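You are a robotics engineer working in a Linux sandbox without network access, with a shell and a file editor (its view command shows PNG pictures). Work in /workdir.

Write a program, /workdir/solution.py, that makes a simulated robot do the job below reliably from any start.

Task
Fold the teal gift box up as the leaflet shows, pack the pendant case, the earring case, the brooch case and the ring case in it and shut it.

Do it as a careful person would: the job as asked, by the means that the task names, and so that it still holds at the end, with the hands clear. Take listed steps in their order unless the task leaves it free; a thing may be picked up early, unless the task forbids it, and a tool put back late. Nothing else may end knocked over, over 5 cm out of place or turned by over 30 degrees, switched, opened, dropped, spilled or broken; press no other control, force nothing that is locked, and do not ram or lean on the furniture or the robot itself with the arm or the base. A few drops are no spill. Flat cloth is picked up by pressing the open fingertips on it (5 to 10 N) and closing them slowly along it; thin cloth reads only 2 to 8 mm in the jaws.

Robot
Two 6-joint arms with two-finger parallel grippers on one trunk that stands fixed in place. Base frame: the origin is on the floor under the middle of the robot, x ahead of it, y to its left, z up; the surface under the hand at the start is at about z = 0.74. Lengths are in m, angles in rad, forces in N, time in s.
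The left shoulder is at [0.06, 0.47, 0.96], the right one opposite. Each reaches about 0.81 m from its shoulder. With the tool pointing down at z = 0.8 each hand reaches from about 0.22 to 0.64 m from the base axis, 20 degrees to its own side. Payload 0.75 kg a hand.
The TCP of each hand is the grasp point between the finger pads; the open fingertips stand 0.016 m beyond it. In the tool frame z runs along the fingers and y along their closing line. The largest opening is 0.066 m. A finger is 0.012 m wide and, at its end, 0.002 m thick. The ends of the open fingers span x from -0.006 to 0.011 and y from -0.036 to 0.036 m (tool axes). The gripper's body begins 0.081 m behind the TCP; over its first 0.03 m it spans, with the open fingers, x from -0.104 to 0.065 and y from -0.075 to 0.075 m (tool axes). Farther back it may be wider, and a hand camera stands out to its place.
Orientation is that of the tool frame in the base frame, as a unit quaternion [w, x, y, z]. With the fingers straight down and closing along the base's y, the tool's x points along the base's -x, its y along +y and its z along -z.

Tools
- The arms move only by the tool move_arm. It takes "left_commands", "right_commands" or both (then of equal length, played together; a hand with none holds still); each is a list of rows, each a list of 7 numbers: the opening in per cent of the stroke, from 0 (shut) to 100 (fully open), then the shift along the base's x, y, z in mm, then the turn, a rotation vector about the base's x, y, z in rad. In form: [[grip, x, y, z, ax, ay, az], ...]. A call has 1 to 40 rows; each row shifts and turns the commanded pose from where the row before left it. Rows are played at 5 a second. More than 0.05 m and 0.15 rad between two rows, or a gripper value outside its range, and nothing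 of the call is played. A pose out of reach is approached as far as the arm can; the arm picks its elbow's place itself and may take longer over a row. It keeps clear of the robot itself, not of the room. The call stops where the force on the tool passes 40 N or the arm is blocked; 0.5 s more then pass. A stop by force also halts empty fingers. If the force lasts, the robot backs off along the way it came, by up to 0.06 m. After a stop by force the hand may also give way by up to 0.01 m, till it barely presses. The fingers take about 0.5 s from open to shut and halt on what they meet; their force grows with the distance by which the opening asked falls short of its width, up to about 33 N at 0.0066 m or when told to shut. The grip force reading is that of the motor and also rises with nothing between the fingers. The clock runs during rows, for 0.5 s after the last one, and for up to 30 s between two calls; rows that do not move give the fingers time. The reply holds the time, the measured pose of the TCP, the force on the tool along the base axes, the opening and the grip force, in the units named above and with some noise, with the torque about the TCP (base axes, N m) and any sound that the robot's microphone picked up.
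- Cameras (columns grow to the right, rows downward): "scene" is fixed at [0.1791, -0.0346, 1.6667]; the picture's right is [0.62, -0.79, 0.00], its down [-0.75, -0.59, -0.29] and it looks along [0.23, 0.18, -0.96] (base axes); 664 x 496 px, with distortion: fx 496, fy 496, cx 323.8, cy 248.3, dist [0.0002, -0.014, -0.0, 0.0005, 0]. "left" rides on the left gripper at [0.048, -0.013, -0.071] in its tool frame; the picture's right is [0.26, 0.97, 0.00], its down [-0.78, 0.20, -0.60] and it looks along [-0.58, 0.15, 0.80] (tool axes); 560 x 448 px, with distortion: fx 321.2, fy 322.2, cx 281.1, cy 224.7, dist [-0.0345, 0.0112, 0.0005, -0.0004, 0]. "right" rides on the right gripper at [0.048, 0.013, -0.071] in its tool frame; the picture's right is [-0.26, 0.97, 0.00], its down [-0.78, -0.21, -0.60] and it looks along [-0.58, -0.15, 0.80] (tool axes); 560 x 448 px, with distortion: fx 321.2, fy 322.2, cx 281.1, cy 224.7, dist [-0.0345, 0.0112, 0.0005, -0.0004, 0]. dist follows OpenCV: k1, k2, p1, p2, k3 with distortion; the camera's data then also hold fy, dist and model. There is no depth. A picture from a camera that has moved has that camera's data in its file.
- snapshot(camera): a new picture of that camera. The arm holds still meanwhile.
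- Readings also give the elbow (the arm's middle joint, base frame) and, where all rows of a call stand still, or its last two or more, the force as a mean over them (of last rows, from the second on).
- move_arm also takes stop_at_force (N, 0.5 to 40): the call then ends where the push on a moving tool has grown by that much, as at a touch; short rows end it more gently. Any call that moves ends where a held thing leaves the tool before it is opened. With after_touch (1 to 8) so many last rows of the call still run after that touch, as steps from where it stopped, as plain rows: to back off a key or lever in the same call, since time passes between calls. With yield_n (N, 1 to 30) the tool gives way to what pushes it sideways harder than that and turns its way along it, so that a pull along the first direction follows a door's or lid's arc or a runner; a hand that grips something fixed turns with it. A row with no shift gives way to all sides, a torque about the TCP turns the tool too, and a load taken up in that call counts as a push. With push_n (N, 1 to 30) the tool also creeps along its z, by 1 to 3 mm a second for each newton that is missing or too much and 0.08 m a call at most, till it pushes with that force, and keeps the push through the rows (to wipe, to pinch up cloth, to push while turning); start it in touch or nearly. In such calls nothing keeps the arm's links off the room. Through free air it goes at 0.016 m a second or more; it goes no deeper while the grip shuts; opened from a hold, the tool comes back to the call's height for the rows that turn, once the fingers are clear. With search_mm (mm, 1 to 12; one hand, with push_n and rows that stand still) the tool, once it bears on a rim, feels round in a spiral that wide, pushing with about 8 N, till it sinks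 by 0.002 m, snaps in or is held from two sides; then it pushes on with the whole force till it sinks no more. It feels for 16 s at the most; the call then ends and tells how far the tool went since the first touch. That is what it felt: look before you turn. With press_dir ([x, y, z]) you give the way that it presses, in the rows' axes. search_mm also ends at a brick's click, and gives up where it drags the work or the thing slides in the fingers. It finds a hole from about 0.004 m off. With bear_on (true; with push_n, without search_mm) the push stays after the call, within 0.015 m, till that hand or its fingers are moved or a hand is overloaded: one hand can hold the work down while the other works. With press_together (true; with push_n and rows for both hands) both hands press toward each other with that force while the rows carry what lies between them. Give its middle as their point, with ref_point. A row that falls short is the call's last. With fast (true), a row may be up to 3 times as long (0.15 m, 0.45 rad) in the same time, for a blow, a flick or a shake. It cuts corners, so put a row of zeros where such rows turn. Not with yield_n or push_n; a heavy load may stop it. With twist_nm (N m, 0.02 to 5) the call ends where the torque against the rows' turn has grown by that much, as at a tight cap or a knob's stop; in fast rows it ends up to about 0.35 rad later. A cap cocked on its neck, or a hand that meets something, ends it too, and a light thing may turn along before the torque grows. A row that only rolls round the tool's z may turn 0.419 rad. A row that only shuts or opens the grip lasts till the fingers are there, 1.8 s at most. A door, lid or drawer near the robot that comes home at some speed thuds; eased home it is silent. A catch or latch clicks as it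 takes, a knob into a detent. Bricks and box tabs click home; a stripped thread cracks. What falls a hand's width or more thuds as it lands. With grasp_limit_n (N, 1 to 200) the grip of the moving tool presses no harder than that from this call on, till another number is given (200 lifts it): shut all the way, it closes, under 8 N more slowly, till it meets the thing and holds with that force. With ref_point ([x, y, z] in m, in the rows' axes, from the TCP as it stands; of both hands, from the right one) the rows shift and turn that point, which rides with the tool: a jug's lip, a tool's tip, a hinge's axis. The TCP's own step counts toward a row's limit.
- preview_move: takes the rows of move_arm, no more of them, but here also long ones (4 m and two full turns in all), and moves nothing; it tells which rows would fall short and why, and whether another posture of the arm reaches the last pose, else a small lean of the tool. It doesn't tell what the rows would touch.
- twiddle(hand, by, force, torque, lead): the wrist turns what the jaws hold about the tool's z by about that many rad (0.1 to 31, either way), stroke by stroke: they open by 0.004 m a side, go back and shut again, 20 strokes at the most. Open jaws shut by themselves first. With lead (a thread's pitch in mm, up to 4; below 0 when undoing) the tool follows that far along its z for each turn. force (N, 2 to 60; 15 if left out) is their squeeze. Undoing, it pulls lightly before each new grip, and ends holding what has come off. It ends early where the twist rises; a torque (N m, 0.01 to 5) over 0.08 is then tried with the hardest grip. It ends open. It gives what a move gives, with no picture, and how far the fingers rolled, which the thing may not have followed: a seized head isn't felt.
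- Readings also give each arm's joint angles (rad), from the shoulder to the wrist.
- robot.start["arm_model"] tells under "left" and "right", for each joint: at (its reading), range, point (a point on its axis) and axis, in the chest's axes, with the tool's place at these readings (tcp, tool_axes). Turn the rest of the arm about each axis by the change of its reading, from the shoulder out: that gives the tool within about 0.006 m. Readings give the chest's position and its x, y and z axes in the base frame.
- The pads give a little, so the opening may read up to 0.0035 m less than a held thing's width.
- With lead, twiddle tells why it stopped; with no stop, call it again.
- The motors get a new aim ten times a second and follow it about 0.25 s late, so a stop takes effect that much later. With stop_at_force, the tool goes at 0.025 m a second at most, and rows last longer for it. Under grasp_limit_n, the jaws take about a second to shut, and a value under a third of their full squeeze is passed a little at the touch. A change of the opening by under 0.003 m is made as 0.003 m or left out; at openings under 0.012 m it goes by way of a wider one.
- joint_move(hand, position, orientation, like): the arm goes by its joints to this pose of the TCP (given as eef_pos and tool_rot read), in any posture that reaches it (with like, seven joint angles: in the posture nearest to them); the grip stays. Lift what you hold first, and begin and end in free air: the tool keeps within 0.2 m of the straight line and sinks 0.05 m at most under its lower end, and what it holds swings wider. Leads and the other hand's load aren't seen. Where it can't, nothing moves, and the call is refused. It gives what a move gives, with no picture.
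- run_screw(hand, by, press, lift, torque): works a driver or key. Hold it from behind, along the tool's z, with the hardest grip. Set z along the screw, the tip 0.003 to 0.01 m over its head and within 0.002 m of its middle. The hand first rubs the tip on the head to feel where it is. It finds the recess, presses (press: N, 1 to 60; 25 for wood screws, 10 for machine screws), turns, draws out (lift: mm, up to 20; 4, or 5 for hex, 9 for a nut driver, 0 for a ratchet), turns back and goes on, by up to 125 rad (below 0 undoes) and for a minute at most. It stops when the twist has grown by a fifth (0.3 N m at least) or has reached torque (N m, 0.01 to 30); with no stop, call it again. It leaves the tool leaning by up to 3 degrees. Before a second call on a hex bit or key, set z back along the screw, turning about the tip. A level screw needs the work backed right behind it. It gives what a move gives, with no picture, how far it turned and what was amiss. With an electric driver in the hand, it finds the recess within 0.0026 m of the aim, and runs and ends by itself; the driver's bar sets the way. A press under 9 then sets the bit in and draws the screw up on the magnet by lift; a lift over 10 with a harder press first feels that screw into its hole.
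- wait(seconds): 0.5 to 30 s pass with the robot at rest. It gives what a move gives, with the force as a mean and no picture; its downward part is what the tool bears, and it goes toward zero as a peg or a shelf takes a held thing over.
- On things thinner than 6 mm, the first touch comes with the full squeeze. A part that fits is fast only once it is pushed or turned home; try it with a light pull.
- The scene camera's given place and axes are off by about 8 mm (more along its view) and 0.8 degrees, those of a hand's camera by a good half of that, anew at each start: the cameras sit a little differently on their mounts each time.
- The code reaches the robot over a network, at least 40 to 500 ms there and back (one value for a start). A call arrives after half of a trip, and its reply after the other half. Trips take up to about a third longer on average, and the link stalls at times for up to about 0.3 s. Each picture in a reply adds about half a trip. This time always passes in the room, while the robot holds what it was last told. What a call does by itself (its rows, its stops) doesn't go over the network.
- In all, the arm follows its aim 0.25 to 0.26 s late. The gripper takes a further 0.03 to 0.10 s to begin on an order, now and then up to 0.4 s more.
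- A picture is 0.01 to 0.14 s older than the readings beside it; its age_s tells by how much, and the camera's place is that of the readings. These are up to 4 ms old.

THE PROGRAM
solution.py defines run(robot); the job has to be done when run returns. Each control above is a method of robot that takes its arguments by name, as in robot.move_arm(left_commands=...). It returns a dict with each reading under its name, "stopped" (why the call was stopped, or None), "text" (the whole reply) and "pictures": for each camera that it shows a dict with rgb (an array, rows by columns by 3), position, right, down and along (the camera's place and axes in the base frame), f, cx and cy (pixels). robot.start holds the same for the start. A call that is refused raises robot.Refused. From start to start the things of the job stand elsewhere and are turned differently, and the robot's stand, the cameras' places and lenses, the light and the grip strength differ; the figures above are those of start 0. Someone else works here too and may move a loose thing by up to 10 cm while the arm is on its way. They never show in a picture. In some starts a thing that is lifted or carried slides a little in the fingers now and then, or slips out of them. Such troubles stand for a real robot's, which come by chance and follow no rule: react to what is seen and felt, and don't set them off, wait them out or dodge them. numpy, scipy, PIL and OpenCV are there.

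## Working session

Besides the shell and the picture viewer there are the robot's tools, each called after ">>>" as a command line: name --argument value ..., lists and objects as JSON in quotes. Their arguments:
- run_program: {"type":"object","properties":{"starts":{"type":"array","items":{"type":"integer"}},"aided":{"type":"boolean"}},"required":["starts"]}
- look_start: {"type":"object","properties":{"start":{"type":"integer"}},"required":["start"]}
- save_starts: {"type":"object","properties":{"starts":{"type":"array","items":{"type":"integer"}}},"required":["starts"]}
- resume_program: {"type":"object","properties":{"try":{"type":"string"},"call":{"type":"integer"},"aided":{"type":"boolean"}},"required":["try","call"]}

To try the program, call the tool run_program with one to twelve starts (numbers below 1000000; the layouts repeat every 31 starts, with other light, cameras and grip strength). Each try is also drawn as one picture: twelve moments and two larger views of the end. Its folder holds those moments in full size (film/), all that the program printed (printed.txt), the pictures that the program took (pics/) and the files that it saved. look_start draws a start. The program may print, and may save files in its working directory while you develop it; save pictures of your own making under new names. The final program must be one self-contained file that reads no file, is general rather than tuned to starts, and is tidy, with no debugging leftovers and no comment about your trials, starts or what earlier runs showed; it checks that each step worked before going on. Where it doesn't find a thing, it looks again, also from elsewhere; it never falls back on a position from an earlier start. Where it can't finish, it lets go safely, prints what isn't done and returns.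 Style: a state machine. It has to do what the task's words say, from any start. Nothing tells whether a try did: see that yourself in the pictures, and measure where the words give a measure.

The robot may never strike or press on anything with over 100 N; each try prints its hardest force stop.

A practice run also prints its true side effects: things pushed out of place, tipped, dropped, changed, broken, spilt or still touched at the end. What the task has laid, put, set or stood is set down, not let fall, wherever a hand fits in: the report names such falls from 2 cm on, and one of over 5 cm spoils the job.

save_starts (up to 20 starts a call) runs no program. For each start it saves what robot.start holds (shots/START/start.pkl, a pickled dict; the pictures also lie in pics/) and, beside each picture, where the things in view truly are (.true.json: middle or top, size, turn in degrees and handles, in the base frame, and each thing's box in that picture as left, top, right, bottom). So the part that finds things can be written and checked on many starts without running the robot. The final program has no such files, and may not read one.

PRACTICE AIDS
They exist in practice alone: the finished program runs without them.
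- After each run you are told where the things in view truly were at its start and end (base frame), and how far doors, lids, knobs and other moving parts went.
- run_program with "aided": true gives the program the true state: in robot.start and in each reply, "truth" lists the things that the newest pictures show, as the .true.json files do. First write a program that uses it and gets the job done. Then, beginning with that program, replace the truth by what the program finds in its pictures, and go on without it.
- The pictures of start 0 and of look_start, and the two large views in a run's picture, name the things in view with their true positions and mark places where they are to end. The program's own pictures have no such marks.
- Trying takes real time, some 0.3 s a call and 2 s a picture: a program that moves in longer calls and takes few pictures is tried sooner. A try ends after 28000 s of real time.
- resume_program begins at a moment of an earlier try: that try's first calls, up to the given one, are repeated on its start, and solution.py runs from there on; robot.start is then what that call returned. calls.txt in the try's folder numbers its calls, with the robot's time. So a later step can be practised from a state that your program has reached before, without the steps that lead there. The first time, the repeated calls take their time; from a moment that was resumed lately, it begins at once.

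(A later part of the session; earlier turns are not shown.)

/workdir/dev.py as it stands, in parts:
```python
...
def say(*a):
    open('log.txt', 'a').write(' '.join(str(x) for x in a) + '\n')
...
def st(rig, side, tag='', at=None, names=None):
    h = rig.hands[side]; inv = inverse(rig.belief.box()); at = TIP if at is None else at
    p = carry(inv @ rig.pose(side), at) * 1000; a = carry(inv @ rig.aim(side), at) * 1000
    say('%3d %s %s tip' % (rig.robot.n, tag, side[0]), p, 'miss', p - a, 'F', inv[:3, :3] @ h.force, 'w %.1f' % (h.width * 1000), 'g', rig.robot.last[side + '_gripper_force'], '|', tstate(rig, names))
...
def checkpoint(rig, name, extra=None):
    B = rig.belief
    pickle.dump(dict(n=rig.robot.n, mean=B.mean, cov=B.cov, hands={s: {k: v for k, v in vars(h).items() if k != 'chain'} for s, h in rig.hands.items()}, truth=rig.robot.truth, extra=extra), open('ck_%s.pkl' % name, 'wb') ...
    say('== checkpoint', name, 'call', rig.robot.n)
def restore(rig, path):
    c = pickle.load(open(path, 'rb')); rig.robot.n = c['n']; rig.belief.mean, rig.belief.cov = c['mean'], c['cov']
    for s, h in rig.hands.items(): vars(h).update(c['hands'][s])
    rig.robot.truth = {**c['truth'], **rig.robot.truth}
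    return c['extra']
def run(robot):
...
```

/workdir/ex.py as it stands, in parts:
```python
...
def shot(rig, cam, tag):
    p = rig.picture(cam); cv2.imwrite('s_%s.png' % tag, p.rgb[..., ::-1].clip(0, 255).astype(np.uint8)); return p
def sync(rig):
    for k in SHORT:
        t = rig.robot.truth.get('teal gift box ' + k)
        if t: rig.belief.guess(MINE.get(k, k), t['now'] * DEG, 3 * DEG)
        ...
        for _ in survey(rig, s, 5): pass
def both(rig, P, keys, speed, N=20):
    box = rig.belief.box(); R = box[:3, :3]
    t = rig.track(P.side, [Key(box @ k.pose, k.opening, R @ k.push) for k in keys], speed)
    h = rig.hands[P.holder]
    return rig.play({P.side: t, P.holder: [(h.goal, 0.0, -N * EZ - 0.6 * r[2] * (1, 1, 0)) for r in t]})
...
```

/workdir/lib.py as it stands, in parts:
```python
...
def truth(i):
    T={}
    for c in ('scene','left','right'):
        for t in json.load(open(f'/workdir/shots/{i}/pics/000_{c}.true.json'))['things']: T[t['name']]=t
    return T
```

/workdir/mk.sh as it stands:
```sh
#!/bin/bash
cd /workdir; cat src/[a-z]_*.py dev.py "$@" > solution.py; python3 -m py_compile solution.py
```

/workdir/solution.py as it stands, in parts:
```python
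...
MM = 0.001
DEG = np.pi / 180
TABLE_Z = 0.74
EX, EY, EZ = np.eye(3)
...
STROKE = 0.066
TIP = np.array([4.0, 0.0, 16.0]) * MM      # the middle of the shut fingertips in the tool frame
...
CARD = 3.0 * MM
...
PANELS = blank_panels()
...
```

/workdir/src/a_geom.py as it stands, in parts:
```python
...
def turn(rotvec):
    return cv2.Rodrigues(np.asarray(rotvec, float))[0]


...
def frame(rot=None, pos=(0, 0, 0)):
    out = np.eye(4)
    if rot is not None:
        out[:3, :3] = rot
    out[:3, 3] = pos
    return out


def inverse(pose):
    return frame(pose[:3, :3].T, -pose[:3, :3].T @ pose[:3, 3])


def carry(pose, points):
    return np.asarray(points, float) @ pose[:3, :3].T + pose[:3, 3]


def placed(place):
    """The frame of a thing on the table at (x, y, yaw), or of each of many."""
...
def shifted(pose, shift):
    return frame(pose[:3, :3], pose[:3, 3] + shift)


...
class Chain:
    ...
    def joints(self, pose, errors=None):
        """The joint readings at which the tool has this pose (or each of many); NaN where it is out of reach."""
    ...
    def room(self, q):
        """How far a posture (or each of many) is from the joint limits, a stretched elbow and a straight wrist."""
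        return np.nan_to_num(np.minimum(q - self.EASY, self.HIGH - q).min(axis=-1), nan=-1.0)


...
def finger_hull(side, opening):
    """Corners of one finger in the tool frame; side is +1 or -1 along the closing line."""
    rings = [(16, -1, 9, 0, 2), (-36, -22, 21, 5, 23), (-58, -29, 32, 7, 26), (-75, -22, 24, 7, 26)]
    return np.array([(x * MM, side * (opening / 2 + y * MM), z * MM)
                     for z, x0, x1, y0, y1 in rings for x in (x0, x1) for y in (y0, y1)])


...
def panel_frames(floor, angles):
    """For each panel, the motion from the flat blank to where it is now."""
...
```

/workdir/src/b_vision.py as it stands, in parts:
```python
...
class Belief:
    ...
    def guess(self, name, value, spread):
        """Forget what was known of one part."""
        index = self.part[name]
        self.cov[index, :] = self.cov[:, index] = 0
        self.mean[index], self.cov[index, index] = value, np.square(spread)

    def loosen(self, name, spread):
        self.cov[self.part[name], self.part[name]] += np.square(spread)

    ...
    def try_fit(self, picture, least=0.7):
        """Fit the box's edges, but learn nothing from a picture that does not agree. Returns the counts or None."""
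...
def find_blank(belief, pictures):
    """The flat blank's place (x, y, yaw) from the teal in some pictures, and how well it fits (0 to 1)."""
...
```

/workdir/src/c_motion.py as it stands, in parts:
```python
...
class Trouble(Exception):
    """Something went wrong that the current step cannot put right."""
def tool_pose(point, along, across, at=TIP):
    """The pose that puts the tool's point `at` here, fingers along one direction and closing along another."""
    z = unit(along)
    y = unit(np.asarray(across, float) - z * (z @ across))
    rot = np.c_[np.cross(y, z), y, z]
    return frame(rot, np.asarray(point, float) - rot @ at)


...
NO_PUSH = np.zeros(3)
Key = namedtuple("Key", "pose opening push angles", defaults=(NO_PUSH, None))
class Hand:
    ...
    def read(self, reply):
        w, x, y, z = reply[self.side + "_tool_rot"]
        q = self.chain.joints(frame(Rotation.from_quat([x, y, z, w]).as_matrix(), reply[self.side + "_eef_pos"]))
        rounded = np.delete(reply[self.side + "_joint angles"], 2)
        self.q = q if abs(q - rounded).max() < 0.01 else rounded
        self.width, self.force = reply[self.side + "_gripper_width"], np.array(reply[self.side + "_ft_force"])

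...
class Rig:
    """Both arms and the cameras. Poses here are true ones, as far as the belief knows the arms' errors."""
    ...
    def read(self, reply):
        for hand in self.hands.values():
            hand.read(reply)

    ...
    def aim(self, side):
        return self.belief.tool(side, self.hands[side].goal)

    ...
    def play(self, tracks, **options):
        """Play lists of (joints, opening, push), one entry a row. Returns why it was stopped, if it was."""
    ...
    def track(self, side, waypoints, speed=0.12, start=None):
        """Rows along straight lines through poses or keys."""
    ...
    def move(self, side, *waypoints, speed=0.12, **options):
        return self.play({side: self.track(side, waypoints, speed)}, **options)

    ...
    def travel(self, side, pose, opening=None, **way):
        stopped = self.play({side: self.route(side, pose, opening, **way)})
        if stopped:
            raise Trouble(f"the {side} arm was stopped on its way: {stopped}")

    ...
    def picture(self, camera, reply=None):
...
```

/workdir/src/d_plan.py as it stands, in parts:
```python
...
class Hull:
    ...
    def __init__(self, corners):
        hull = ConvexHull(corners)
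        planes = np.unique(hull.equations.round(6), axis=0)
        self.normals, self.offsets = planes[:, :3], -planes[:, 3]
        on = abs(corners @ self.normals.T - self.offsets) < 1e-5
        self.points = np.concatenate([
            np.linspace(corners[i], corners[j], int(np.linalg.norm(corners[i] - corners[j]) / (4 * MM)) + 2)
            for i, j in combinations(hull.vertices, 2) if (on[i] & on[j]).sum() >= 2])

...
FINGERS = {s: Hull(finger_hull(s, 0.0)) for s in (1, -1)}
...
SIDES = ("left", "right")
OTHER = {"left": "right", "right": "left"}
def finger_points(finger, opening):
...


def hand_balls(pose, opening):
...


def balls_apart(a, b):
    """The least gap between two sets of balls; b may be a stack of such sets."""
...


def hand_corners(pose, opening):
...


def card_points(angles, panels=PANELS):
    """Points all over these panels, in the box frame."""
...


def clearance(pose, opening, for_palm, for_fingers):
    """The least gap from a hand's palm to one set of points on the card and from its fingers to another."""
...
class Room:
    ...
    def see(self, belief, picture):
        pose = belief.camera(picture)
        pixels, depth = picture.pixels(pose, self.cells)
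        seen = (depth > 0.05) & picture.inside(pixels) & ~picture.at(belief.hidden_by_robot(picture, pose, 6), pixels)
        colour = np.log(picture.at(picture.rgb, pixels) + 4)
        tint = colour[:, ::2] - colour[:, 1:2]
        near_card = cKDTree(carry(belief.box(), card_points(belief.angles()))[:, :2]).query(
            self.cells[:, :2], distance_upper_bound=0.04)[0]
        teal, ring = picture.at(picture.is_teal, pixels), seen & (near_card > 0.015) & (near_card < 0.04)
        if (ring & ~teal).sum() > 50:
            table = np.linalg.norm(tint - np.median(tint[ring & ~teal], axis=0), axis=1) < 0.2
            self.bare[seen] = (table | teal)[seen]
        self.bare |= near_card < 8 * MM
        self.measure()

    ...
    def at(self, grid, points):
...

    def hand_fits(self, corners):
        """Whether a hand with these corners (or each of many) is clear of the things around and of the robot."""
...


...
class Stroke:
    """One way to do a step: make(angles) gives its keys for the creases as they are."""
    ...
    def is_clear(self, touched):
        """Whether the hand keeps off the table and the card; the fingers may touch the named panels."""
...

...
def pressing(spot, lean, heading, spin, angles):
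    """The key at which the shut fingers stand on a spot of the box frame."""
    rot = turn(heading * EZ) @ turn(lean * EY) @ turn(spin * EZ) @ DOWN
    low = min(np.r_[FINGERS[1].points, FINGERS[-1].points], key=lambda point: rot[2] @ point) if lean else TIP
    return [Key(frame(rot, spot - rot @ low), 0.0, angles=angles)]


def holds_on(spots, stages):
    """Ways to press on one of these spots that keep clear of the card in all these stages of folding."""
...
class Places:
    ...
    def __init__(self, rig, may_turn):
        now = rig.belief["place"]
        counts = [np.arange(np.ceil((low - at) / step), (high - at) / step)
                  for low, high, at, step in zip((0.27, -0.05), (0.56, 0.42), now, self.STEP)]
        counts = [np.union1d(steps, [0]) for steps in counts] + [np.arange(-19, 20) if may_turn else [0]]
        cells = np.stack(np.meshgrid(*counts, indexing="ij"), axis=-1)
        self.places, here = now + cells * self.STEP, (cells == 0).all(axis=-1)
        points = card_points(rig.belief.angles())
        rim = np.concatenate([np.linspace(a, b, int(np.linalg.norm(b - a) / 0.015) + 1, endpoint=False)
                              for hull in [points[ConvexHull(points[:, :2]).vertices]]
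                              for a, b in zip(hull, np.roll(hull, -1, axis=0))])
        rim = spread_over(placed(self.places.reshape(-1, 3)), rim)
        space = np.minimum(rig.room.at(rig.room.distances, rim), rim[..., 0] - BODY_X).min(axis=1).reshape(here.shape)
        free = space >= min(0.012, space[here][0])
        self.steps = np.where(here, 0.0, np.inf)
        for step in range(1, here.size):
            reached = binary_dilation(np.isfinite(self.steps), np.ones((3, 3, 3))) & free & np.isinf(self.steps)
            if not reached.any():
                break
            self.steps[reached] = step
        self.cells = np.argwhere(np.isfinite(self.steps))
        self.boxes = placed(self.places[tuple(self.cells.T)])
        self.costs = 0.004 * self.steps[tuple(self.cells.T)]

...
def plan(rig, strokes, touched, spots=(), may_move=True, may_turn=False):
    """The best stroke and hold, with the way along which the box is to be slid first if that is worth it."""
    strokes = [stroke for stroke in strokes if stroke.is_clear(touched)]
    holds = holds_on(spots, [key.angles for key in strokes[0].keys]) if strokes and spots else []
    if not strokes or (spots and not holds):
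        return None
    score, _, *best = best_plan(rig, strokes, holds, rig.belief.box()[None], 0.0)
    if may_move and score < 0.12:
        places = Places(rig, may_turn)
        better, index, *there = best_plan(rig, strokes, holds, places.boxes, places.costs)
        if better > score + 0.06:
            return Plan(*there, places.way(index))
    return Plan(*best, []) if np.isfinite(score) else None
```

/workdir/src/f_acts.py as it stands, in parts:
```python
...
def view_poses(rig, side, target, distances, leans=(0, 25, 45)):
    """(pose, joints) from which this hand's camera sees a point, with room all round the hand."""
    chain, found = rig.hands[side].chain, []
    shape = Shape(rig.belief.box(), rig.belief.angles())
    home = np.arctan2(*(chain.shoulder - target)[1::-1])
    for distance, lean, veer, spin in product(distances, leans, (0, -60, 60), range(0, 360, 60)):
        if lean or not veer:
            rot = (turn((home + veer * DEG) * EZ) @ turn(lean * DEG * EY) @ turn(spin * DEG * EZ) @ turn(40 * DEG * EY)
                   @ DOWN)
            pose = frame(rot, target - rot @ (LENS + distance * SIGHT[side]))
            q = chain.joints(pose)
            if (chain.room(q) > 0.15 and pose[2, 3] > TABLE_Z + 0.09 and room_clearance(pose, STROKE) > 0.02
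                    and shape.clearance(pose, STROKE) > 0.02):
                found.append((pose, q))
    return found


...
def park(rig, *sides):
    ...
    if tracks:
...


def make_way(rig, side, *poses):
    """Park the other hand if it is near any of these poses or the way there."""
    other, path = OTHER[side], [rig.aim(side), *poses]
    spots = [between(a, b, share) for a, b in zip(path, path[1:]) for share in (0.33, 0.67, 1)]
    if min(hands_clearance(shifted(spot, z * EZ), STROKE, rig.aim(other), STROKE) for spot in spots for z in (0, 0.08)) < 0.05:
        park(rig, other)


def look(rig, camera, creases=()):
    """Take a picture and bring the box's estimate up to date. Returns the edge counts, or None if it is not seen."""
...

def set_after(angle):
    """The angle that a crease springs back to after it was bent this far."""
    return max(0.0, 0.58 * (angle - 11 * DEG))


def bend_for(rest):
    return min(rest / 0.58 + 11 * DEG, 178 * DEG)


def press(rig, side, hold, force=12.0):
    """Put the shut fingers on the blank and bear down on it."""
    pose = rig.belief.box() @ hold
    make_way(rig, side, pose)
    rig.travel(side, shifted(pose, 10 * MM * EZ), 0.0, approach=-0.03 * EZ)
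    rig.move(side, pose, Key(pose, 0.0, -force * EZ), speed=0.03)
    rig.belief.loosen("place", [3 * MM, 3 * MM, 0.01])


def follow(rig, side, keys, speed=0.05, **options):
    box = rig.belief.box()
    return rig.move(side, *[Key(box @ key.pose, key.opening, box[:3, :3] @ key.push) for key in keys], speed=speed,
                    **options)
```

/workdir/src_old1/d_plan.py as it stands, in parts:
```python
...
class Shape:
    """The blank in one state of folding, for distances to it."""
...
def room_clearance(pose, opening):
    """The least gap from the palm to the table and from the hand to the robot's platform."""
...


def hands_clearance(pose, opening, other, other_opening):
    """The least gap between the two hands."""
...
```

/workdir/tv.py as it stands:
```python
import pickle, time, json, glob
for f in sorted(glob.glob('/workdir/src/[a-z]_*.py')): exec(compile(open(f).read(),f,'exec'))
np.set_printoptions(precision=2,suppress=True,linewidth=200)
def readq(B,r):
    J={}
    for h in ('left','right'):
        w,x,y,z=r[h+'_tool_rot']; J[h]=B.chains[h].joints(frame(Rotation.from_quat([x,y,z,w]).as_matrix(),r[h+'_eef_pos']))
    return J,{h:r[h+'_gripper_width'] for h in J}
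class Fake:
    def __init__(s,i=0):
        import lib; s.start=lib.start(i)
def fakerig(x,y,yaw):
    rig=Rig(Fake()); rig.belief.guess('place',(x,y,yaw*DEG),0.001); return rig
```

View /workdir/v/rooms.png

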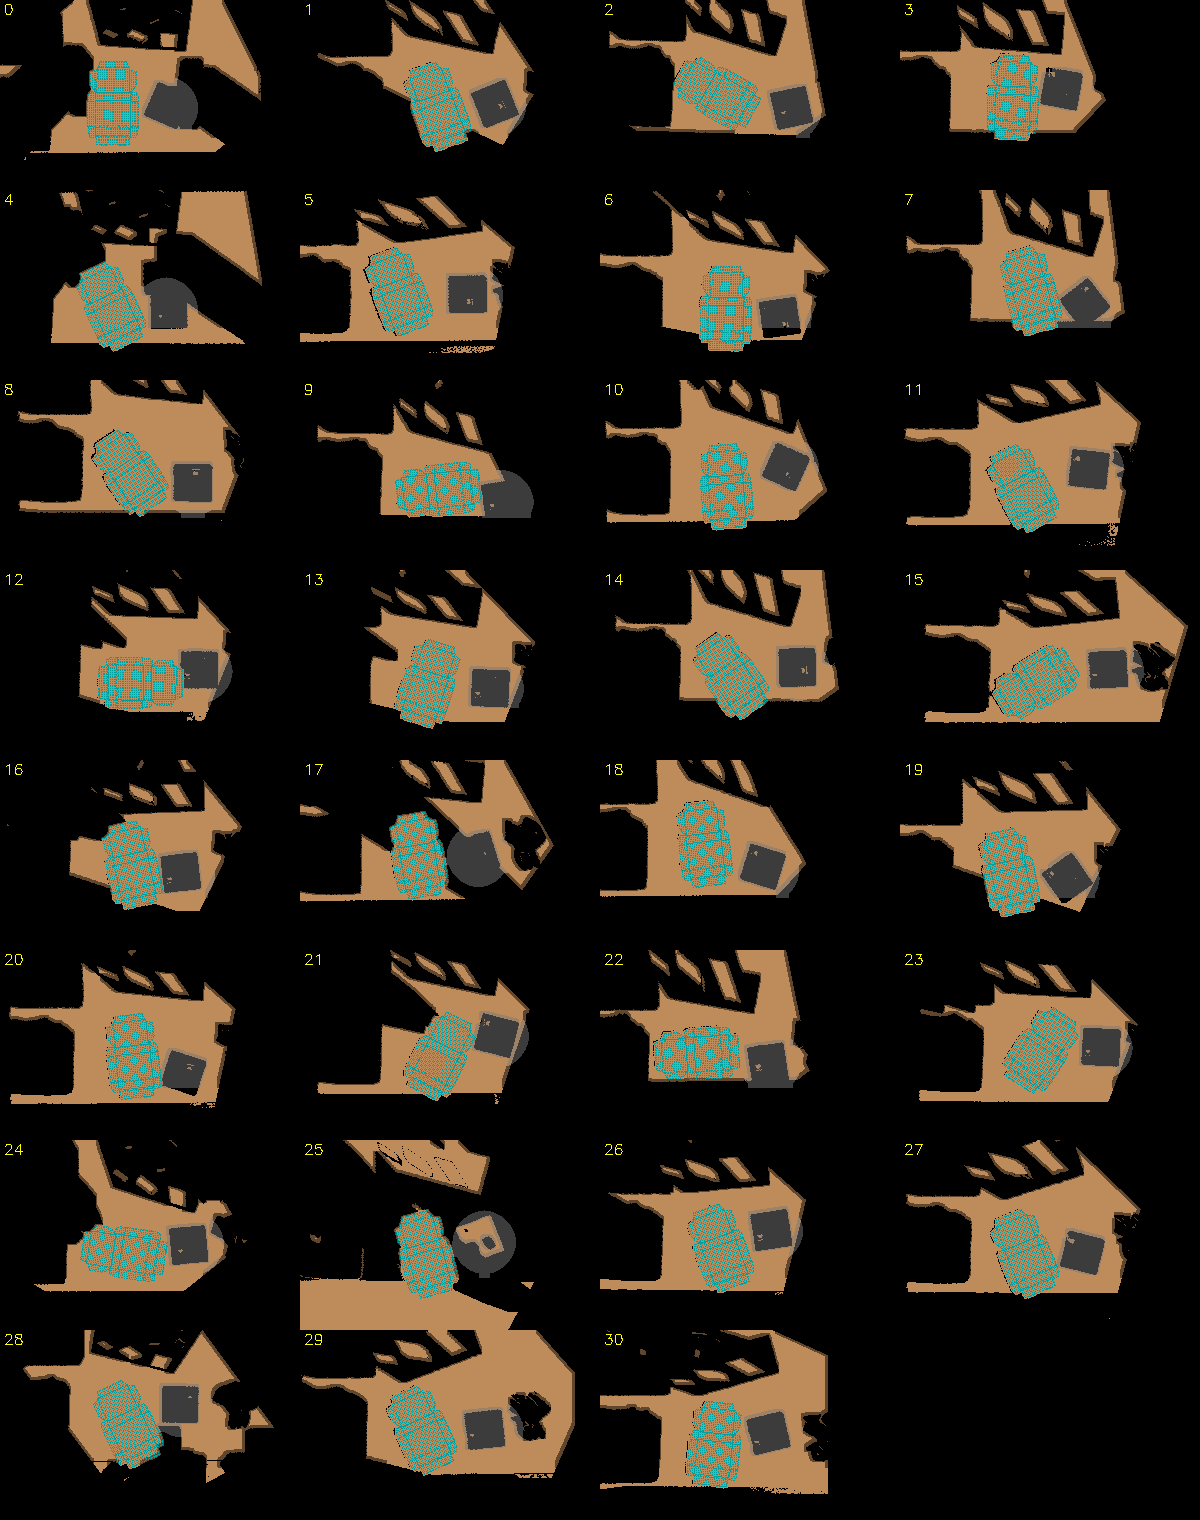

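```bash
cd /workdir; python3 - <<'EOF'
s=open('src/d_plan.py').read()
s=s.replace("int(np.linalg.norm(corners[i] - corners[j]) / (4 * MM)) + 2)","int(np.linalg.norm(corners[i] - corners[j]) / (2 * MM)) + 2)")
s=s.replace('''        teal, ring = picture.at(picture.is_teal, pixels), seen & (near_card > 0.015) & (near_card < 0.04)
        if (ring & ~teal).sum() > 50:
            table = np.linalg.norm(tint - np.median(tint[ring & ~teal], axis=0), axis=1) < 0.2
            self.bare[seen] = (table | teal)[seen]
''','''        wood = seen & (near_card > 0.01) & (near_card < 0.04) & (tint[:, 0] - tint[:, 1] > 0.3)
        if wood.sum() > 50:
            table = np.linalg.norm(tint - np.median(tint[wood], axis=0), axis=1) < 0.2
            self.bare[seen] = (table | picture.at(picture.is_teal, pixels))[seen]
''')
s=s.replace('''    low = min(np.r_[FINGERS[1].points, FINGERS[-1].points], key=lambda point: rot[2] @ point) if lean else TIP
''','''    low = min(np.r_[finger_hull(1, 0)[:4], finger_hull(-1, 0)[:4]], key=lambda point: rot[2] @ point) if lean else TIP
''')
open('src/d_plan.py','w').write(s)
EOF
cat > src/e_strokes.py <<'EOF'


# ---------------------------------------------------------------- strokes
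# A fold frame is a crease's own: x out along the unfolded panel, y toward its inner face, z along the hinge.
# A hand in it leans outward by `lean` and along the hinge by `pitch`; `flip` turns it half round.

LENGTH = {"side": 40.1 * MM, "wing": 32.2 * MM, "flap": 31.5 * MM, "inner": 39.4 * MM, "front": 41.6 * MM}
ROLL = ("front", "top", "inner")
SQUARE = np.pi / 2
FORK = 0.03                                # the opening at which one finger works alone
OUTER, INNER = 1, -1


def length_of(crease):
    return LENGTH[crease.split()[-1]]


def fold_frame(crease, angles):
    panel = PANELS[crease]
    own = frame(np.c_[np.cross(EZ, panel.axis), EZ, panel.axis], panel.pivot)
    return panel_frames(np.eye(4), angles)[panel.parent] @ own


def radial(angle):
    return np.array([np.cos(angle), np.sin(angle), 0.0])


def edge_at(length, angle, u):
    """Where the back of a panel ends, in its fold frame."""
    return length * radial(angle) + CARD / 2 * radial(angle - SQUARE) + u * EZ


def fork(point, opening, finger, lean, pitch, flip):
    """A pose that closes across the hinge, with the outer or the inner fingertip at a point."""
    across = np.array([np.cos(lean), -np.sin(lean), 0])
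    along = -np.cos(pitch) * np.array([np.sin(lean), np.cos(lean), 0]) - np.sin(pitch) * EZ
    pose = tool_pose(point, along, flip * across, TIP + flip * finger * opening / 2 * EY)
    return shifted(pose, 5 * MM * abs(pose[1, 0]) * EY)


def behind(hinge, angle, length, overlap, u, opening, finger, lean, pitch, flip):
    """A pose in which one finger touches the back of a panel, reaching this far over its edge."""
    way = max(angle, SQUARE)
    point = hinge + edge_at(length, angle, u) - overlap * radial(way)
    pose = fork((point[0], max(point[1], 0.0), point[2]), opening, finger, lean, pitch, flip)
    spots, out = carry(pose, finger_points(flip * finger, opening)) - hinge, radial(way - SQUARE)
    past_edge = (length - spots @ radial(angle)) / max(out @ radial(angle), 1e-6)
    past_back = (spots @ radial(angle + SQUARE) + CARD / 2) / max(-out @ radial(angle + SQUARE), 1e-6)
    return shifted(pose, np.minimum(past_edge, past_back).max() * out)


def coming_to(keys, aside, height=0.025):
    """The keys, after two more that come down beside the first and then close in on it."""
    first = keys[0]._replace(pose=shifted(keys[0].pose, aside), push=NO_PUSH)
    return [first._replace(pose=shifted(first.pose, height * EZ)), first] + keys


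def lift_keys(crease, u, pitch, flip, angles, end=50 * DEG, force=20.0):
    """One finger stands on the blank, the other takes a flat panel by its edge; tilting the hand raises the edge."""
    length, base = length_of(crease), fold_frame(crease, angles)
    stand = np.array([-min(0.02, STROKE - length - 5 * MM), CARD / 2, u])

    def key(angle, spare=0.0, height=0.0, push=0.0):
        reach = edge_at(length, angle, u) + 0.5 * MM * radial(angle + SQUARE) - stand
        width = min(np.linalg.norm(reach) + spare, STROKE)
        pose = fork(stand + height * EY, width, INNER, -np.arctan2(reach[1], reach[0]), pitch, flip)
        return Key(base @ pose, width, -push * EZ, {**angles, crease: angle})

    return ([key(0, 4.5 * MM, 30 * MM), key(0, 4.5 * MM, 6 * MM), key(0, 4.5 * MM), key(0, 4.5 * MM, push=force),
             key(0, push=force)] + [key(angle, push=force) for angle in np.linspace(0, end, 7)[1:]]
            + [key(end, STROKE, push=0.7 * force), key(end, STROKE), key(end, STROKE, 30 * MM)])


def sweep_keys(crease, end, u, lean, pitch, flip, angles):
    """The outer finger gets behind a raised edge and carries the panel round to the end angle."""
    length, start, base, keys = length_of(crease), angles[crease], fold_frame(crease, angles), []
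    for angle in np.linspace(start, end, int((end - start) / (11 * DEG)) + 2):
        pose = behind(np.zeros(3), angle, length, 0.27 * length, u, FORK, OUTER, lean, pitch, flip)
        push = 5 * min(1, (angle - start) / (15 * DEG)) * radial(max(angle, 50 * DEG) + SQUARE)
        keys.append(Key(base @ pose, FORK, base[:3, :3] @ push, {**angles, crease: angle}))
    return coming_to(keys, 8 * MM * base[:3, 0])


def ear_keys(ear, lean, pitch, flip, angles):
    """One finger carries an ear round its hinge and pinches it back against the side; the other stays outside."""
    base, opening, keys = fold_frame(ear, angles), 0.046, []
    up = np.sign(base[2, 2])
    foot = carry(inverse(base), PANELS[PANELS[ear].parent].pivot)[2]
    rot = turn(up * pitch * EY) @ turn(-up * lean * EX)

    def pose_at(point, width, finger):
        return tool_pose(point + (foot + up * 23 * MM) * EZ, rot @ (-up * EZ), flip * rot @ EY,
                         TIP + flip * finger * width / 2 * EY)

    for angle in np.linspace(angles[ear], 125 * DEG, 10):
        pose = pose_at(0.026 * radial(angle), opening, 1)
        spots = carry(pose, finger_points(flip, opening))
        spots = spots[(spots @ radial(angle) < 0.046) & (up * (spots[:, 2] - foot) < 38 * MM)]
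        inward = radial(angle + SQUARE)
        pose = shifted(pose, -inward * ((spots @ inward).max() + CARD / 2))
        keys.append(Key(base @ pose, opening, angles={**angles, ear: angle}))
    for width in (0.032, 0.008):
        pose = pose_at(np.array([-0.019, -CARD / 2, 0]), width, -1)
        keys.append(Key(base @ pose, width, angles=keys[-1].angles))
    return coming_to(keys, -7 * MM * base[:3, 1], 0.03)


def roll_keys(u, lean, pitch, flip, angles):
    """The inner finger raises the front, carries its top over and folds the inner wall down against the outer finger."""
    base, keys = fold_frame("front", angles), []
    start = np.array([angles[name] for name in ROLL])
    raised = np.maximum((SQUARE, *(start[1:] + 4 * DEG)), start)
    over = np.array([SQUARE, SQUARE, min(start[2] + 14 * DEG, 40 * DEG)])
    down = np.full(3, SQUARE)
    for a, b, force in ((start, raised, 4.0), (raised, over, 7.0), (over, down, 9.0)):
        for share in np.linspace(0, 1, 8)[bool(keys):]:
            state = {**angles, **dict(zip(ROLL, a + share * (b - a)))}
            hinge = (inverse(base) @ fold_frame("inner", state))[:3, 3] * (1, 1, 0)
            angle, tilt = sum(state[name] for name in ROLL), lean * (1 - share * (b is down))
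            width = 0.046 * (np.clip(2 * share - 0.8, 0, 1) if a is start else 1)
            push = force * radial(max(angle, 50 * DEG) + SQUARE)
            if b is down:
                width = (CARD / 2 - (hinge + edge_at(0.028, angle, 0))[0]) / np.cos(tilt)
                push = -10 * EY
            pose = behind(hinge, angle, LENGTH["inner"], 0.011, u, width, INNER, tilt, pitch, flip)
            keys.append(Key(base @ pose, width, base[:3, :3] @ push * bool(keys), state))
    return coming_to(keys, 8 * MM * base[:3, 0])


def wall_keys(wall, u, pitch, flip, angles):
    """The fingers come down over a standing wall, to take it by its faces."""
    base, angle = fold_frame(wall, angles), angles[wall]
    middle = 3.4 * MM * (wall == "front") * radial(angle + SQUARE) + u * EZ
    return [Key(base @ fork(middle + (length_of(wall) + over) * radial(angle), 0.0, OUTER, SQUARE - angle, pitch, flip),
                FORK, angles=angles) for over in (0.02, -0.02)]


def choices(make, angles, **options):
    """A stroke for each combination of these options, each given as {value: cost}."""
    return [Stroke(partial(make, *(value for value, _ in combination)), angles, sum(cost for _, cost in combination))
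            for combination in product(*(option.items() for option in options.values()))]


def degrees(*values, best=0, cost=0.003):
    return {value * DEG: abs(value - best) * cost for value in values}


def millimetres(*values, best=0, cost=0.001):
    return {value * MM: abs(value - best) * cost for value in values}


FLIPS = {1: 0.0, -1: 0.0}
EOF
python3 - <<'EOF'
s=open('/workdir/src/f_acts.py').read()
s=s.replace('''    shape = Shape(rig.belief.box(), rig.belief.angles())
''','''    card = carry(rig.belief.box(), card_points(rig.belief.angles()))
''')
s=s.replace('''            if (chain.room(q) > 0.15 and pose[2, 3] > TABLE_Z + 0.09 and room_clearance(pose, STROKE) > 0.02
                    and shape.clearance(pose, STROKE) > 0.02):''','''            corners = hand_corners(pose, STROKE)
            if (chain.room(q) > 0.15 and corners[:, 2].min() > TABLE_Z + 0.06 and rig.room.hand_fits(corners - 0.02 * EX)
                    and clearance(pose, STROKE, card, card) > 0.015):''')
s=s.replace('''    if min(hands_clearance(shifted(spot, z * EZ), STROKE, rig.aim(other), STROKE) for spot in spots for z in (0, 0.08)) < 0.05:
''','''    swept = np.concatenate([hand_balls(shifted(spot, z * EZ), STROKE) for spot in spots for z in (0, 0.08)])
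    if balls_apart(swept, hand_balls(rig.aim(other), STROKE)) < 0.04:
''')
a=s.index('def set_after')
s=s[:a]+'''def set_after(angle):
    """The angle that a crease springs back to after it was bent this far."""
    return max(0.0, 0.6 * (angle - 14 * DEG))


def on_box(rig, keys):
    box = rig.belief.box()
    return [Key(box @ key.pose, key.opening, box[:3, :3] @ key.push) for key in keys]


def follow(rig, side, keys, speed=0.05, **options):
    return rig.move(side, *on_box(rig, keys), speed=speed, **options)


def reach_for(rig, side, key):
    """Bring a hand to the first key of a stroke, and take a look from there."""
    pose = rig.belief.box() @ key.pose
    rig.travel(side, pose, key.opening)
    look(rig, side)


def press(rig, side, hold, force):
    """Put the shut fingers on the blank and bear down on it."""
    pose = rig.belief.box() @ hold.poses[0]
    make_way(rig, side, pose)
    rig.travel(side, shifted(pose, 10 * MM * EZ), 0.0, approach=-0.03 * EZ)
    rig.move(side, pose, Key(pose, 0.0, -force * EZ), speed=0.03)
    rig.belief.loosen("place", [3 * MM, 3 * MM, 0.01])


def unpress(rig, side):
    rig.move(side, rig.aim(side), shifted(rig.aim(side), 0.06 * EZ))
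    rig.belief.loosen("place", [2 * MM, 2 * MM, 0.01])


def standing_walls(angles):
    walls = [name for name in ("left side", "right side") if 60 * DEG < angles[name] < 110 * DEG]
    return walls + ["front"] * (angles["inner"] > 75 * DEG)


def haul(rig, way):
    """Slide the box through these places: by a standing wall if it has one, else under the pressing fingers."""
    belief = rig.belief
    while way:
        angles, boxes = belief.angles(), placed([belief["place"], *way])
        walls = standing_walls(angles)
        grips = [grip for wall in walls
                 for grip in choices(partial(wall_keys, wall), angles, u=millimetres(0, -30, 30),
                                     pitch=degrees(0, -25, 25, -45, 45), flip=FLIPS) if grip.is_clear([wall, *ROLL])]
        grips = grips or holds_on([(0.0, np.array([0, y, CARD])) for y in (0, -0.045, 0.045)], [angles])
        options = []
        for grip, side in product(grips, SIDES):
            ease, chain = grip.ease(rig, side, boxes), rig.hands[side].chain
            steady = np.r_[True, abs(np.diff(chain.joints(boxes @ grip.poses[-1]), axis=0)).max(axis=1) < 1]
            span = np.cumprod(np.isfinite(ease) & steady).sum()
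            options.append((span, ease[:span].min(initial=1), side, grip))
        span, _, side, grip = max(options, key=lambda option: option[:2])
        if span < 2:
            raise Trouble("no hand can slide the box")
        make_way(rig, side, *(boxes[:span] @ grip.poses[-1]))
        if walls:
            reach_for(rig, side, grip.keys[0])
            keys = grip.make(belief.angles())
            follow(rig, side, keys)
            rig.grip(side, 0.0, grasp_limit_n=15)
            rig.move(side, *[shifted(box @ keys[-1].pose, MM * EZ) for box in boxes[1:span]], speed=0.06)
            rig.grip(side, FORK, grasp_limit_n=200)
            belief.guess("place", way[span - 2], [4 * MM, 4 * MM, 0.04])
            follow(rig, side, keys[:1], 0.1)
        else:
            press(rig, side, grip, 6.0)
            rig.move(side, *[Key(box @ grip.poses[0], 0.0, -6 * EZ) for box in boxes[1:span]], speed=0.05)
            belief.guess("place", way[span - 2], [8 * MM, 8 * MM, 0.06])
            unpress(rig, side)
        look(rig, side)
        way = way[span - 1:]
'''
open('/workdir/src/f_acts.py','w').write(s)
s=open('/workdir/ex.py').read()
a=s.index('def both(')
s=s[:a]+'''def both(rig, P, keys, speed, N=20, **o):
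    t = rig.track(P.side, on_box(rig, keys), speed); hs = OTHER[P.side]; h = rig.hands[hs]
    return rig.play({P.side: t, hs: [(h.goal, 0.0, -N * EZ - 0.6 * r[2] * (1, 1, 0)) for r in t]}, **o)
def seeroom(rig):
    park(rig, 'left', 'right'); look(rig, 'scene'); rig.room.tray = np.array(rig.robot.truth['order tray']['centre'][:2]); rig.room.see(rig.belief, rig.latest)
def arrange(rig, strokes, touched, spots=()):
    t = time.process_time()
    P = plan(rig, strokes, touched, spots, may_turn=bool(standing_walls(rig.belief.angles())))
    say('plan %.1fs' % (time.process_time() - t), P and (P.side, [np.round(a, 3) for a in P.stroke.make.args[-4:] if not isinstance(a, str)], P.hold and P.hold.poses[0][:3, 3] * 1000, len(P.way), P.way and P.way[-1] * (1000, 1000, 1 / DEG)))
    haul(rig, P.way); return P
def spots_at(xs, ys): return [(0.0, np.array([x, y, 3]) * MM) for x in xs for y in ys]
def lift1(rig, c, us=(0, -35, 35), F=12):
    B = rig.belief; A = B.angles()
    P = arrange(rig, choices(partial(lift_keys, c), A, u=millimetres(*us, best=us[0]), pitch=degrees(0, -15, 15, -30, 30, cost=0.01), flip=FLIPS), [n for n in PANELS if abs(A.get(n, 0)) < 5 * DEG])
    K = P.stroke.make(B.angles()); s = P.side
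    make_way(rig, s, B.box() @ K[0].pose); reach_for(rig, s, K[0])
    follow(rig, s, K[1:5], 0.025)
    rig.grip(s, 0.0, grasp_limit_n=F); st(rig, s, 'shut')
    follow(rig, s, [k._replace(opening=0.0) for k in K[5:11]], 0.025); st(rig, s, 'up')
    rig.hands[s].opening = rig.hands[s].width
    follow(rig, s, K[11:], 0.04, grasp_limit_n=200)
    B.loosen("place", [6 * MM, 6 * MM, 0.03]); B.guess(c, set_after(50 * DEG), 8 * DEG); look(rig, s, [c])
def sweep(rig, c, spots, end=172 * DEG, us=(0, -30, 30), touched=(), N=15):
    B = rig.belief; A = B.angles()
    P = arrange(rig, choices(partial(sweep_keys, c, end), A, u=millimetres(*us, best=us[0]), lean=degrees(10, 20, 35, best=25), pitch=degrees(0, -15, 15, -30, 30), flip=FLIPS), [c, *touched], spots)
    s = P.side; press(rig, OTHER[s], P.hold, N); st(rig, OTHER[s], 'hold')
    reach_for(rig, s, P.stroke.keys[0]); K = P.stroke.make(B.angles()); n = len(K)
    for part in (K[1:6], K[6:n - 5], K[n - 5:n - 2], K[n - 2:]):
        both(rig, P, part, 0.03, N); st(rig, s, 'to %.0f' % (part[-1].angles[c] / DEG))
    back = [k._replace(push=NO_PUSH) for k in K[:1:-1] if k.angles[c] > set_after(end) - 20 * DEG]
    both(rig, P, back, 0.08, N); st(rig, s, 'back')
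    rig.move(s, shifted(rig.aim(s), 0.05 * EZ)); B.guess(c, set_after(end), 8 * DEG); B.loosen('place', [2 * MM, 2 * MM, 0.01]); look(rig, s, [c])
    unpress(rig, OTHER[s])
def fold_ear(rig, c, spots, F=10):
    B = rig.belief; A = B.angles()
    P = arrange(rig, choices(partial(ear_keys, c), A, lean=degrees(-10, 5, 20, best=5), pitch=degrees(0, -15, 15, -30, 30), flip=FLIPS), [c, PANELS[c].parent], spots)
    s = P.side; press(rig, OTHER[s], P.hold, 10)
    reach_for(rig, s, P.stroke.keys[0]); K = P.stroke.make(B.angles())
    for part in (K[1:7], K[7:12], K[12:13]):
        follow(rig, s, part, 0.04); st(rig, s, 'to %.0f' % (part[-1].angles[c] / DEG))
    follow(rig, s, K[13:], 0.02, grasp_limit_n=F); rig.grip(s, 0.0); st(rig, s, 'pinch'); shot(rig, s, 'pinch')
    rig.hands[s].opening = rig.hands[s].width
    follow(rig, s, K[12:6:-1], 0.06, grasp_limit_n=200); st(rig, s, 'back')
    rig.move(s, shifted(rig.aim(s), 0.05 * EZ)); B.guess(c, 80 * DEG, 8 * DEG); B.loosen(PANELS[c].parent, 3 * DEG); B.loosen('place', [2 * MM, 2 * MM, 0.01]); look(rig, s, [c])
    unpress(rig, OTHER[s])
'''
open('/workdir/ex.py','w').write(s)
s=open('/workdir/dev.py').read()
s=s.replace("truth=rig.robot.truth, extra=extra)","truth=rig.robot.truth, room=vars(rig.room), extra=extra)").replace("    return c['extra']","    vars(rig.room).update(c.get('room', {}))\n    return c['extra']")
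open('/workdir/dev.py','w').write(s)
s=open('/workdir/tv.py').read()
s+='''
def roomrig(i, **ang):
    import lib
    rig=Rig(Fake(i)); T=lib.truth(i); B=rig.belief
    P={c:rig.picture(c,rig.robot.start) for c in ('scene','left','right')}
    pl,sc=find_blank(B,P.values()); B.guess('place',pl,[0.02,0.02,0.06]); B.try_fit(P['scene'])
    rig.room.tray=np.mean([v['centre'][:2] for k,v in T.items() if k.endswith('case')] or [(0.42,-0.2)],axis=0)
    for c in ('left','right','scene'): rig.room.see(B,P[c])
    B.mean[:B.part['left camera'][0]]=0
    for k,v in ang.items(): B.guess(k.replace('_',' '),v*DEG,0.01)
    return rig
def spots_at(xs, ys): return [(0.0, np.array([x, y, 3]) * MM) for x in xs for y in ys]
def show(P): return P and (P.side, [float(np.round(a, 3)) for a in P.stroke.make.args[-4:] if not isinstance(a, str)], P.hold and P.hold.poses[0][:3, 3] * 1000, len(P.way), P.way and P.way[-1] * (1000, 1000, 1 / DEG))
'''
open('/workdir/tv.py','w').write(s)
EOF
cat > t9.py <<'EOF'
exec(open('tv.py').read())
rig=roomrig(14,left_side=82,right_side=77); B=rig.belief
for c in ('left front ear','left back ear','right front ear','right back ear'):
    t=time.time(); A=B.angles(); y=1 if 'front' in c else -1
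    P=plan(rig,choices(partial(ear_keys, c), A, lean=degrees(-10, 5, 20, best=5), pitch=degrees(0, -15, 15, -30, 30), flip=FLIPS), [c, PANELS[c].parent], spots_at((0,-40,40),(40*y,85*y)),may_turn=True)
    print(c,show(P),time.time()-t)
    if P and P.way: B.guess('place',P.way[-1],0.001)
    B.guess(c,80*DEG,0.01)
B.guess('top',15*DEG,0.01); B.guess('inner',5*DEG,0.01);t=time.time()
P=plan(rig,choices(roll_keys, B.angles(), u=millimetres(0), lean=degrees(15,25,35, best=30), pitch=degrees(0, -15, 15, -30, 30), flip=FLIPS), ROLL, spots_at((0,-40,40),(0,30)),may_turn=True)
print(show(P),time.time()-t)
for k in P.stroke.make(B.angles()): print(carry(k.pose,TIP)*1000,'%.1f'%(k.opening*1000),k.pose[:3,2],k.push,[round(k.angles[n]/DEG) for n in ROLL])
EOF
python3 t9.py
```

```text
left front ear ('left', [0.087, 0.0, 1.0], array([ 4., 85., 19.]), 11, array([ 330.79,   24.41, -165.27])) 6.827433824539185
left back ear ('right', [0.349, 0.524, -1.0], array([  4., -85.,  19.]), 0, []) 0.3822290897369385
right front ear ('left', [0.087, 0.0, 1.0], array([-4., 85., 19.]), 6, array([ 420.79,   -5.59, -215.27])) 7.308813810348511
right back ear ('right', [-0.175, 0.0, 1.0], array([ -4., -40.,  19.]), 11, array([ 375.79,   84.41, -105.27])) 6.511784791946411
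('right', [0.0, 0.262, 0.524, -1.0], array([ 0.86, 34.87, 20.68]), 10, array([435.79,  84.41,  -5.27])) 0.8709666728973389
[   0.   -163.68   31.75] 0.0 [ 0.5   0.22 -0.84] [0. 0. 0.] [0, 15, 5]
[   0.   -163.68    6.75] 0.0 [ 0.5   0.22 -0.84] [0. 0. 0.] [0, 15, 5]
[   0.   -155.68    6.75] 0.0 [ 0.5   0.22 -0.84] [0. 0. 0.] [0, 15, 5]
[   0.   -150.11   25.87] 0.0 [ 0.5   0.22 -0.84] [0.   3.06 2.57] [13, 16, 6]
[   0.   -140.24   43.13] 0.0 [ 0.5   0.22 -0.84] [0.   3.06 2.57] [26, 16, 6]
[   0.   -127.91   57.25] 2.6 [ 0.5   0.22 -0.84] [0.   3.53 1.88] [39, 17, 7]
[   0.   -117.69   66.43] 15.8 [ 0.5   0.22 -0.84] [0.   3.88 0.97] [51, 17, 7]
[   0.   -105.43   71.44] 28.9 [ 0.5   0.22 -0.84] [ 0.  4. -0.] [64, 18, 8]
[  0.   -92.07  72.83] 42.1 [ 0.5   0.22 -0.84] [ 0.    3.88 -0.97] [77, 18, 8]
[  0.   -76.39  71.23] 46.0 [ 0.5   0.22 -0.84] [ 0.    3.53 -1.88] [90, 19, 9]
[  0.   -69.85  67.9 ] 46.0 [ 0.5   0.22 -0.84] [ 0.    5.4  -4.46] [90, 29, 10]
[  0.   -64.1   63.26] 46.0 [ 0.5   0.22 -0.84] [ 0.    4.39 -5.45] [90, 39, 12]
[  0.   -59.43  57.48] 46.0 [ 0.5   0.22 -0.84] [ 0.    3.21 -6.22] [90, 49, 13]
[  0.   -56.07  50.83] 46.0 [ 0.5   0.22 -0.84] [ 0.    1.9  -6.74] [90, 60, 15]
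[  0.   -54.22  44.01] 46.0 [ 0.5   0.22 -0.84] [ 0.    0.51 -6.98] [90, 70, 16]
[  0.   -53.78  36.99] 46.0 [ 0.5   0.22 -0.84] [ 0.   -0.91 -6.94] [90, 80, 18]
[  0.   -54.74  30.03] 46.0 [ 0.5   0.22 -0.84] [ 0.   -2.28 -6.62] [90, 90, 19]
[  0.   -51.14  27.46] 34.3 [ 0.5   0.19 -0.84] [  0.   0. -10.] [90, 90, 29]
[  0.   -52.52  24.08] 31.5 [ 0.5   0.16 -0.85] [  0.   0. -10.] [90, 90, 39]
[  0.   -54.23  21.21] 28.0 [ 0.5   0.13 -0.86] [  0.   0. -10.] [90, 90, 49]
[  0.   -56.22  18.89] 23.9 [ 0.5   0.1  -0.86] [  0.   0. -10.] [90, 90, 60]
[  0.   -58.42  17.19] 19.5 [ 0.5   0.06 -0.86] [  0.   0. -10.] [90, 90, 70]
[  0.   -60.77  16.11] 14.7 [ 0.5   0.03 -0.87] [  0.   0. -10.] [90, 90, 80]
[  0.  -63.2  15.7] 9.8 [ 0.5   0.   -0.87] [  0.   0. -10.] [90, 90, 90]
```

```bash
cd /workdir; sed -i 's/self.costs = 0.004 \* /self.costs = 0.015 * /; s/if may_move and score < 0.12:/if may_move and score < 0.05:/' src/d_plan.py; python3 t9.py | head -5
cat > e8.py <<'EOF'
def test(rig):
    restore(rig, '/workdir/runs/025_start14/ck_r.pkl'); sync(rig); seeroom(rig)
    for c in ('left front ear', 'right front ear', 'left back ear', 'right back ear'):
        y = 1 if 'front' in c else -1
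        fold_ear(rig, c, spots_at((0, -40, 40), (0, 40 * y, 85 * y)))
        checkpoint(rig, c.replace(' ', '_'))
    park(rig, 'left', 'right'); look(rig, 'scene')
EOF
./mk.sh ex.py e8.py
```

```text
left front ear ('left', [0.087, 0.0, -1.0], array([40., 81., 19.]), 7, array([ 360.79,    9.41, -125.27])) 7.41942572593689
left back ear ('left', [0.087, -0.262, -1.0], array([ -1.07, -84.1 ,  21.3 ]), 0, []) 0.38480472564697266
right front ear ('left', [0.087, 0.0, -1.0], array([40., 89., 19.]), 7, array([ 465.79,   -5.59, -195.27])) 7.226670026779175
right back ear ('right', [0.087, 0.262, 1.0], array([  4., -85.,  19.]), 6, array([ 435.79,   84.41, -145.27])) 7.059509992599487
('left', [0.0, 0.262, 0.524, -1.0], array([44.49,  3.76, 17.92]), 7, array([ 420.79,  -20.59, -125.27])) 4.259973526000977
```

>>> resume_program --try "025_start14" --call 74 --aided true

```text
start 14: the program ran to its end; ended at 215 s after 2 calls; force stops 0; side effects: none; picture: runs/027_start14/film.png
truly, at the start (base frame, m): teal gift box middle [0.374, 0.113, 0.741], turned -55.0 degrees; pendant case middle [0.412, -0.235, 0.752], turned 6.0 degrees; teal gift box inside top [0.376, 0.114, 0.743], turned -55.0 degrees; earring case middle [0.494, -0.232, 0.752], turned -4.0 degrees; brooch case middle [0.409, -0.155, 0.752], turned -1.0 degrees; ring case middle [0.491, -0.152, 0.752], turned 10.0 degrees; order tray middle [0.451, -0.193, 0.744], turned 2.0 degrees; polishing cloth middle [0.458, -0.447, 0.756], its own corners [[0.374, -0.413, 0.741], [0.354, -0.495, 0.742], [0.524, -0.445, 0.741], [0.495, -0.322, 0.741]], 32% lying open; teal gift box front wall middle [0.303, 0.063, 0.741], turned to -0.0 degrees (shut 90.0, open 0.0); teal gift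 box wall top middle [0.284, 0.05, 0.741], turned to -0.0 degrees (shut 90.0, open 0.0); teal gift box inner wall middle [0.265, 0.037, 0.741], turned to 0.0 degrees (shut 90.0, open 0.0); teal gift box left front ear middle [0.241, 0.15, 0.741], turned to -0.0 degrees (shut 90.0, open 0.0); teal gift box left side middle [0.313, 0.2, 0.741], turned to 0.0 degrees (shut 90.0, open 0.0); teal gift box right front ear middle [0.363, -0.025, 0.741], turned to -0.0 degrees (shut 90.0, open 0.0); teal gift box right side middle [0.435, 0.026, 0.741], turned to 0.0 degrees (shut 90.0, open 0.0); teal gift box back wall middle [0.445, 0.163, 0.741], turned to -0.0 degrees (shut 90.0, open 0.0)
truly, at the end (base frame, m): teal gift box middle [0.38, 0.113, 0.742], turned -56.0 degrees; pendant case middle [0.412, -0.235, 0.752], turned 6.0 degrees; teal gift box inside top [0.382, 0.114, 0.743], turned -56.0 degrees; earring case middle [0.494, -0.232, 0.752], turned -4.0 degrees; brooch case middle [0.409, -0.155, 0.752], turned -1.0 degrees; ring case middle [0.491, -0.152, 0.752], turned 10.0 degrees; folded work t-shirt middle [0.422, 0.541, 0.769], turned -89.0 degrees; polishing cloth middle [0.458, -0.447, 0.756], its own corners [[0.374, -0.413, 0.741], [0.354, -0.495, 0.742], [0.524, -0.445, 0.741], [0.495, -0.322, 0.741]], 32% lying open; folded work t-shirt middle [0.428, 0.533, 0.749], turned -91.0 degrees; teal gift box left back ear middle [0.399, 0.239, 0.76], turned to -12.1 degrees (shut 90.0, open 0.0); teal gift box left lid wing middle [0.469, 0.288, 0.742], turned to 0.0 degrees (shut 90.0, open 0.0); teal gift box left side middle [0.331, 0.187, 0.761], turned to 81.7 degrees (shut 90.0, open 0.0); order tray middle [0.451, -0.193, 0.744], turned 2.0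 degrees; teal gift box left front ear middle [0.255, 0.143, 0.76], turned to -12.1 degrees (shut 90.0, open 0.0); teal gift box back wall middle [0.453, 0.161, 0.742], turned to 0.0 degrees (shut 90.0, open 0.0); teal gift box lid middle [0.52, 0.206, 0.742], turned to -0.1 degrees (shut 90.0, open 0.0)
truly, parts that move: teal gift box front wall turns from 90 (shut) to 0 (open) degrees: -0 at the start, -0 to 0.1 on the way, 0.1 at the end; teal gift box wall top turns from 90 (shut) to 0 (open) degrees: -0 at the start, -0 to -0 on the way, -0 at the end; teal gift box inner wall turns from 90 (shut) to 0 (open) degrees: 0 at the start, 0 to 0 on the way, 0 at the end; teal gift box left front ear turns from 90 (shut) to 0 (open) degrees: -0 at the start, -12.1 to -0 on the way, -12.1 at the end; teal gift box left side turns from 90 (shut) to 0 (open) degrees: 0 at the start, 0 to 81.7 on the way, 81.7 at the end; teal gift box right front ear turns from 90 (shut) to 0 (open) degrees: -0 at the start, -10.4 to -0 on the way, -10.4 at the end; teal gift box right side turns from 90 (shut) to 0 (open) degrees: 0 at the start, 0 to 77.1 on the way, 77.1 at the end; teal gift box back wall turns from 90 (shut) to 0 (open) degrees: -0 at the start, -0 to -0 on the way, 0 at the end
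ear_keys, c), A, lean=degrees(-10, 5, 20, best=5), pitch=degrees(0, -15, 15, -30, 30), flip=FLIPS), [c, PANELS[c].parent], spots)
  File "solution.py", line 1473, in arrange
    P = plan(rig, strokes, touched, spots, may_turn=bool(standing_walls(rig.belief.angles())))
                                                         ~~~~~~~~~~~~~~^^^^^^^^^^^^^^^^^^^^^
  File "solution.py", line 1338, in standing_walls
    return walls + ["front"] * (angles["inner"] > 75 * DEG)
                   ~~~~~~~~~~^~~~~~~~~~~~~~~~~~~~~~~~~~~~~~
TypeError: can't multiply sequence by non-int of type 'numpy.bool'
```

```bash
cd /workdir; ./L 190
```

```text
/workdir/runs/027_start14/
 76  look s FAIL box 381 109 y-56.4 Ls 82~3 Rs 77~3 LF -12~3 RF -10~3 LB -12~3 RB -10~3 | box 380 113 742 y-56 t0 Ls 82 Rs 77? LF -12 RF -10? LB -12 RB -10?
Traceback (most recent call last):
  File "solution.py", line 1439, in run
    try: test(rig)
         ~~~~^^^^^
  File "solution.py", line 1515, in test
    fold_ear(rig, c, spots_at((0, -40, 40), (0, 40 * y, 85 * y)))
    ~~~~~~~~^^^^^^^^^^^^^^^^^^^^^^^^^^^^^^^^^^^^^^^^^^^^^^^^^^^^^
  File "solution.py", line 1501, in fold_ear
    P = arrange(rig, choices(partial(ear_keys, c), A, lean=degrees(-10, 5, 20, best=5), pitch=degrees(0, -15, 15, -30, 30), flip=FLIPS), [c, PANELS[c].parent], spots)
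  File "solution.py", line 1473, in arrange
    P = plan(rig, strokes, touched, spots, may_turn=bool(standing_walls(rig.belief.angles())))
                                                         ~~~~~~~~~~~~~~^^^^^^^^^^^^^^^^^^^^^
  File "solution.py", line 1338, in standing_walls
    return walls + ["front"] * (angles["inner"] > 75 * DEG)
                   ~~~~~~~~~~^~~~~~~~~~~~~~~~~~~~~~~~~~~~~~
TypeError: can't multiply sequence by non-int of type 'numpy.bool'
```

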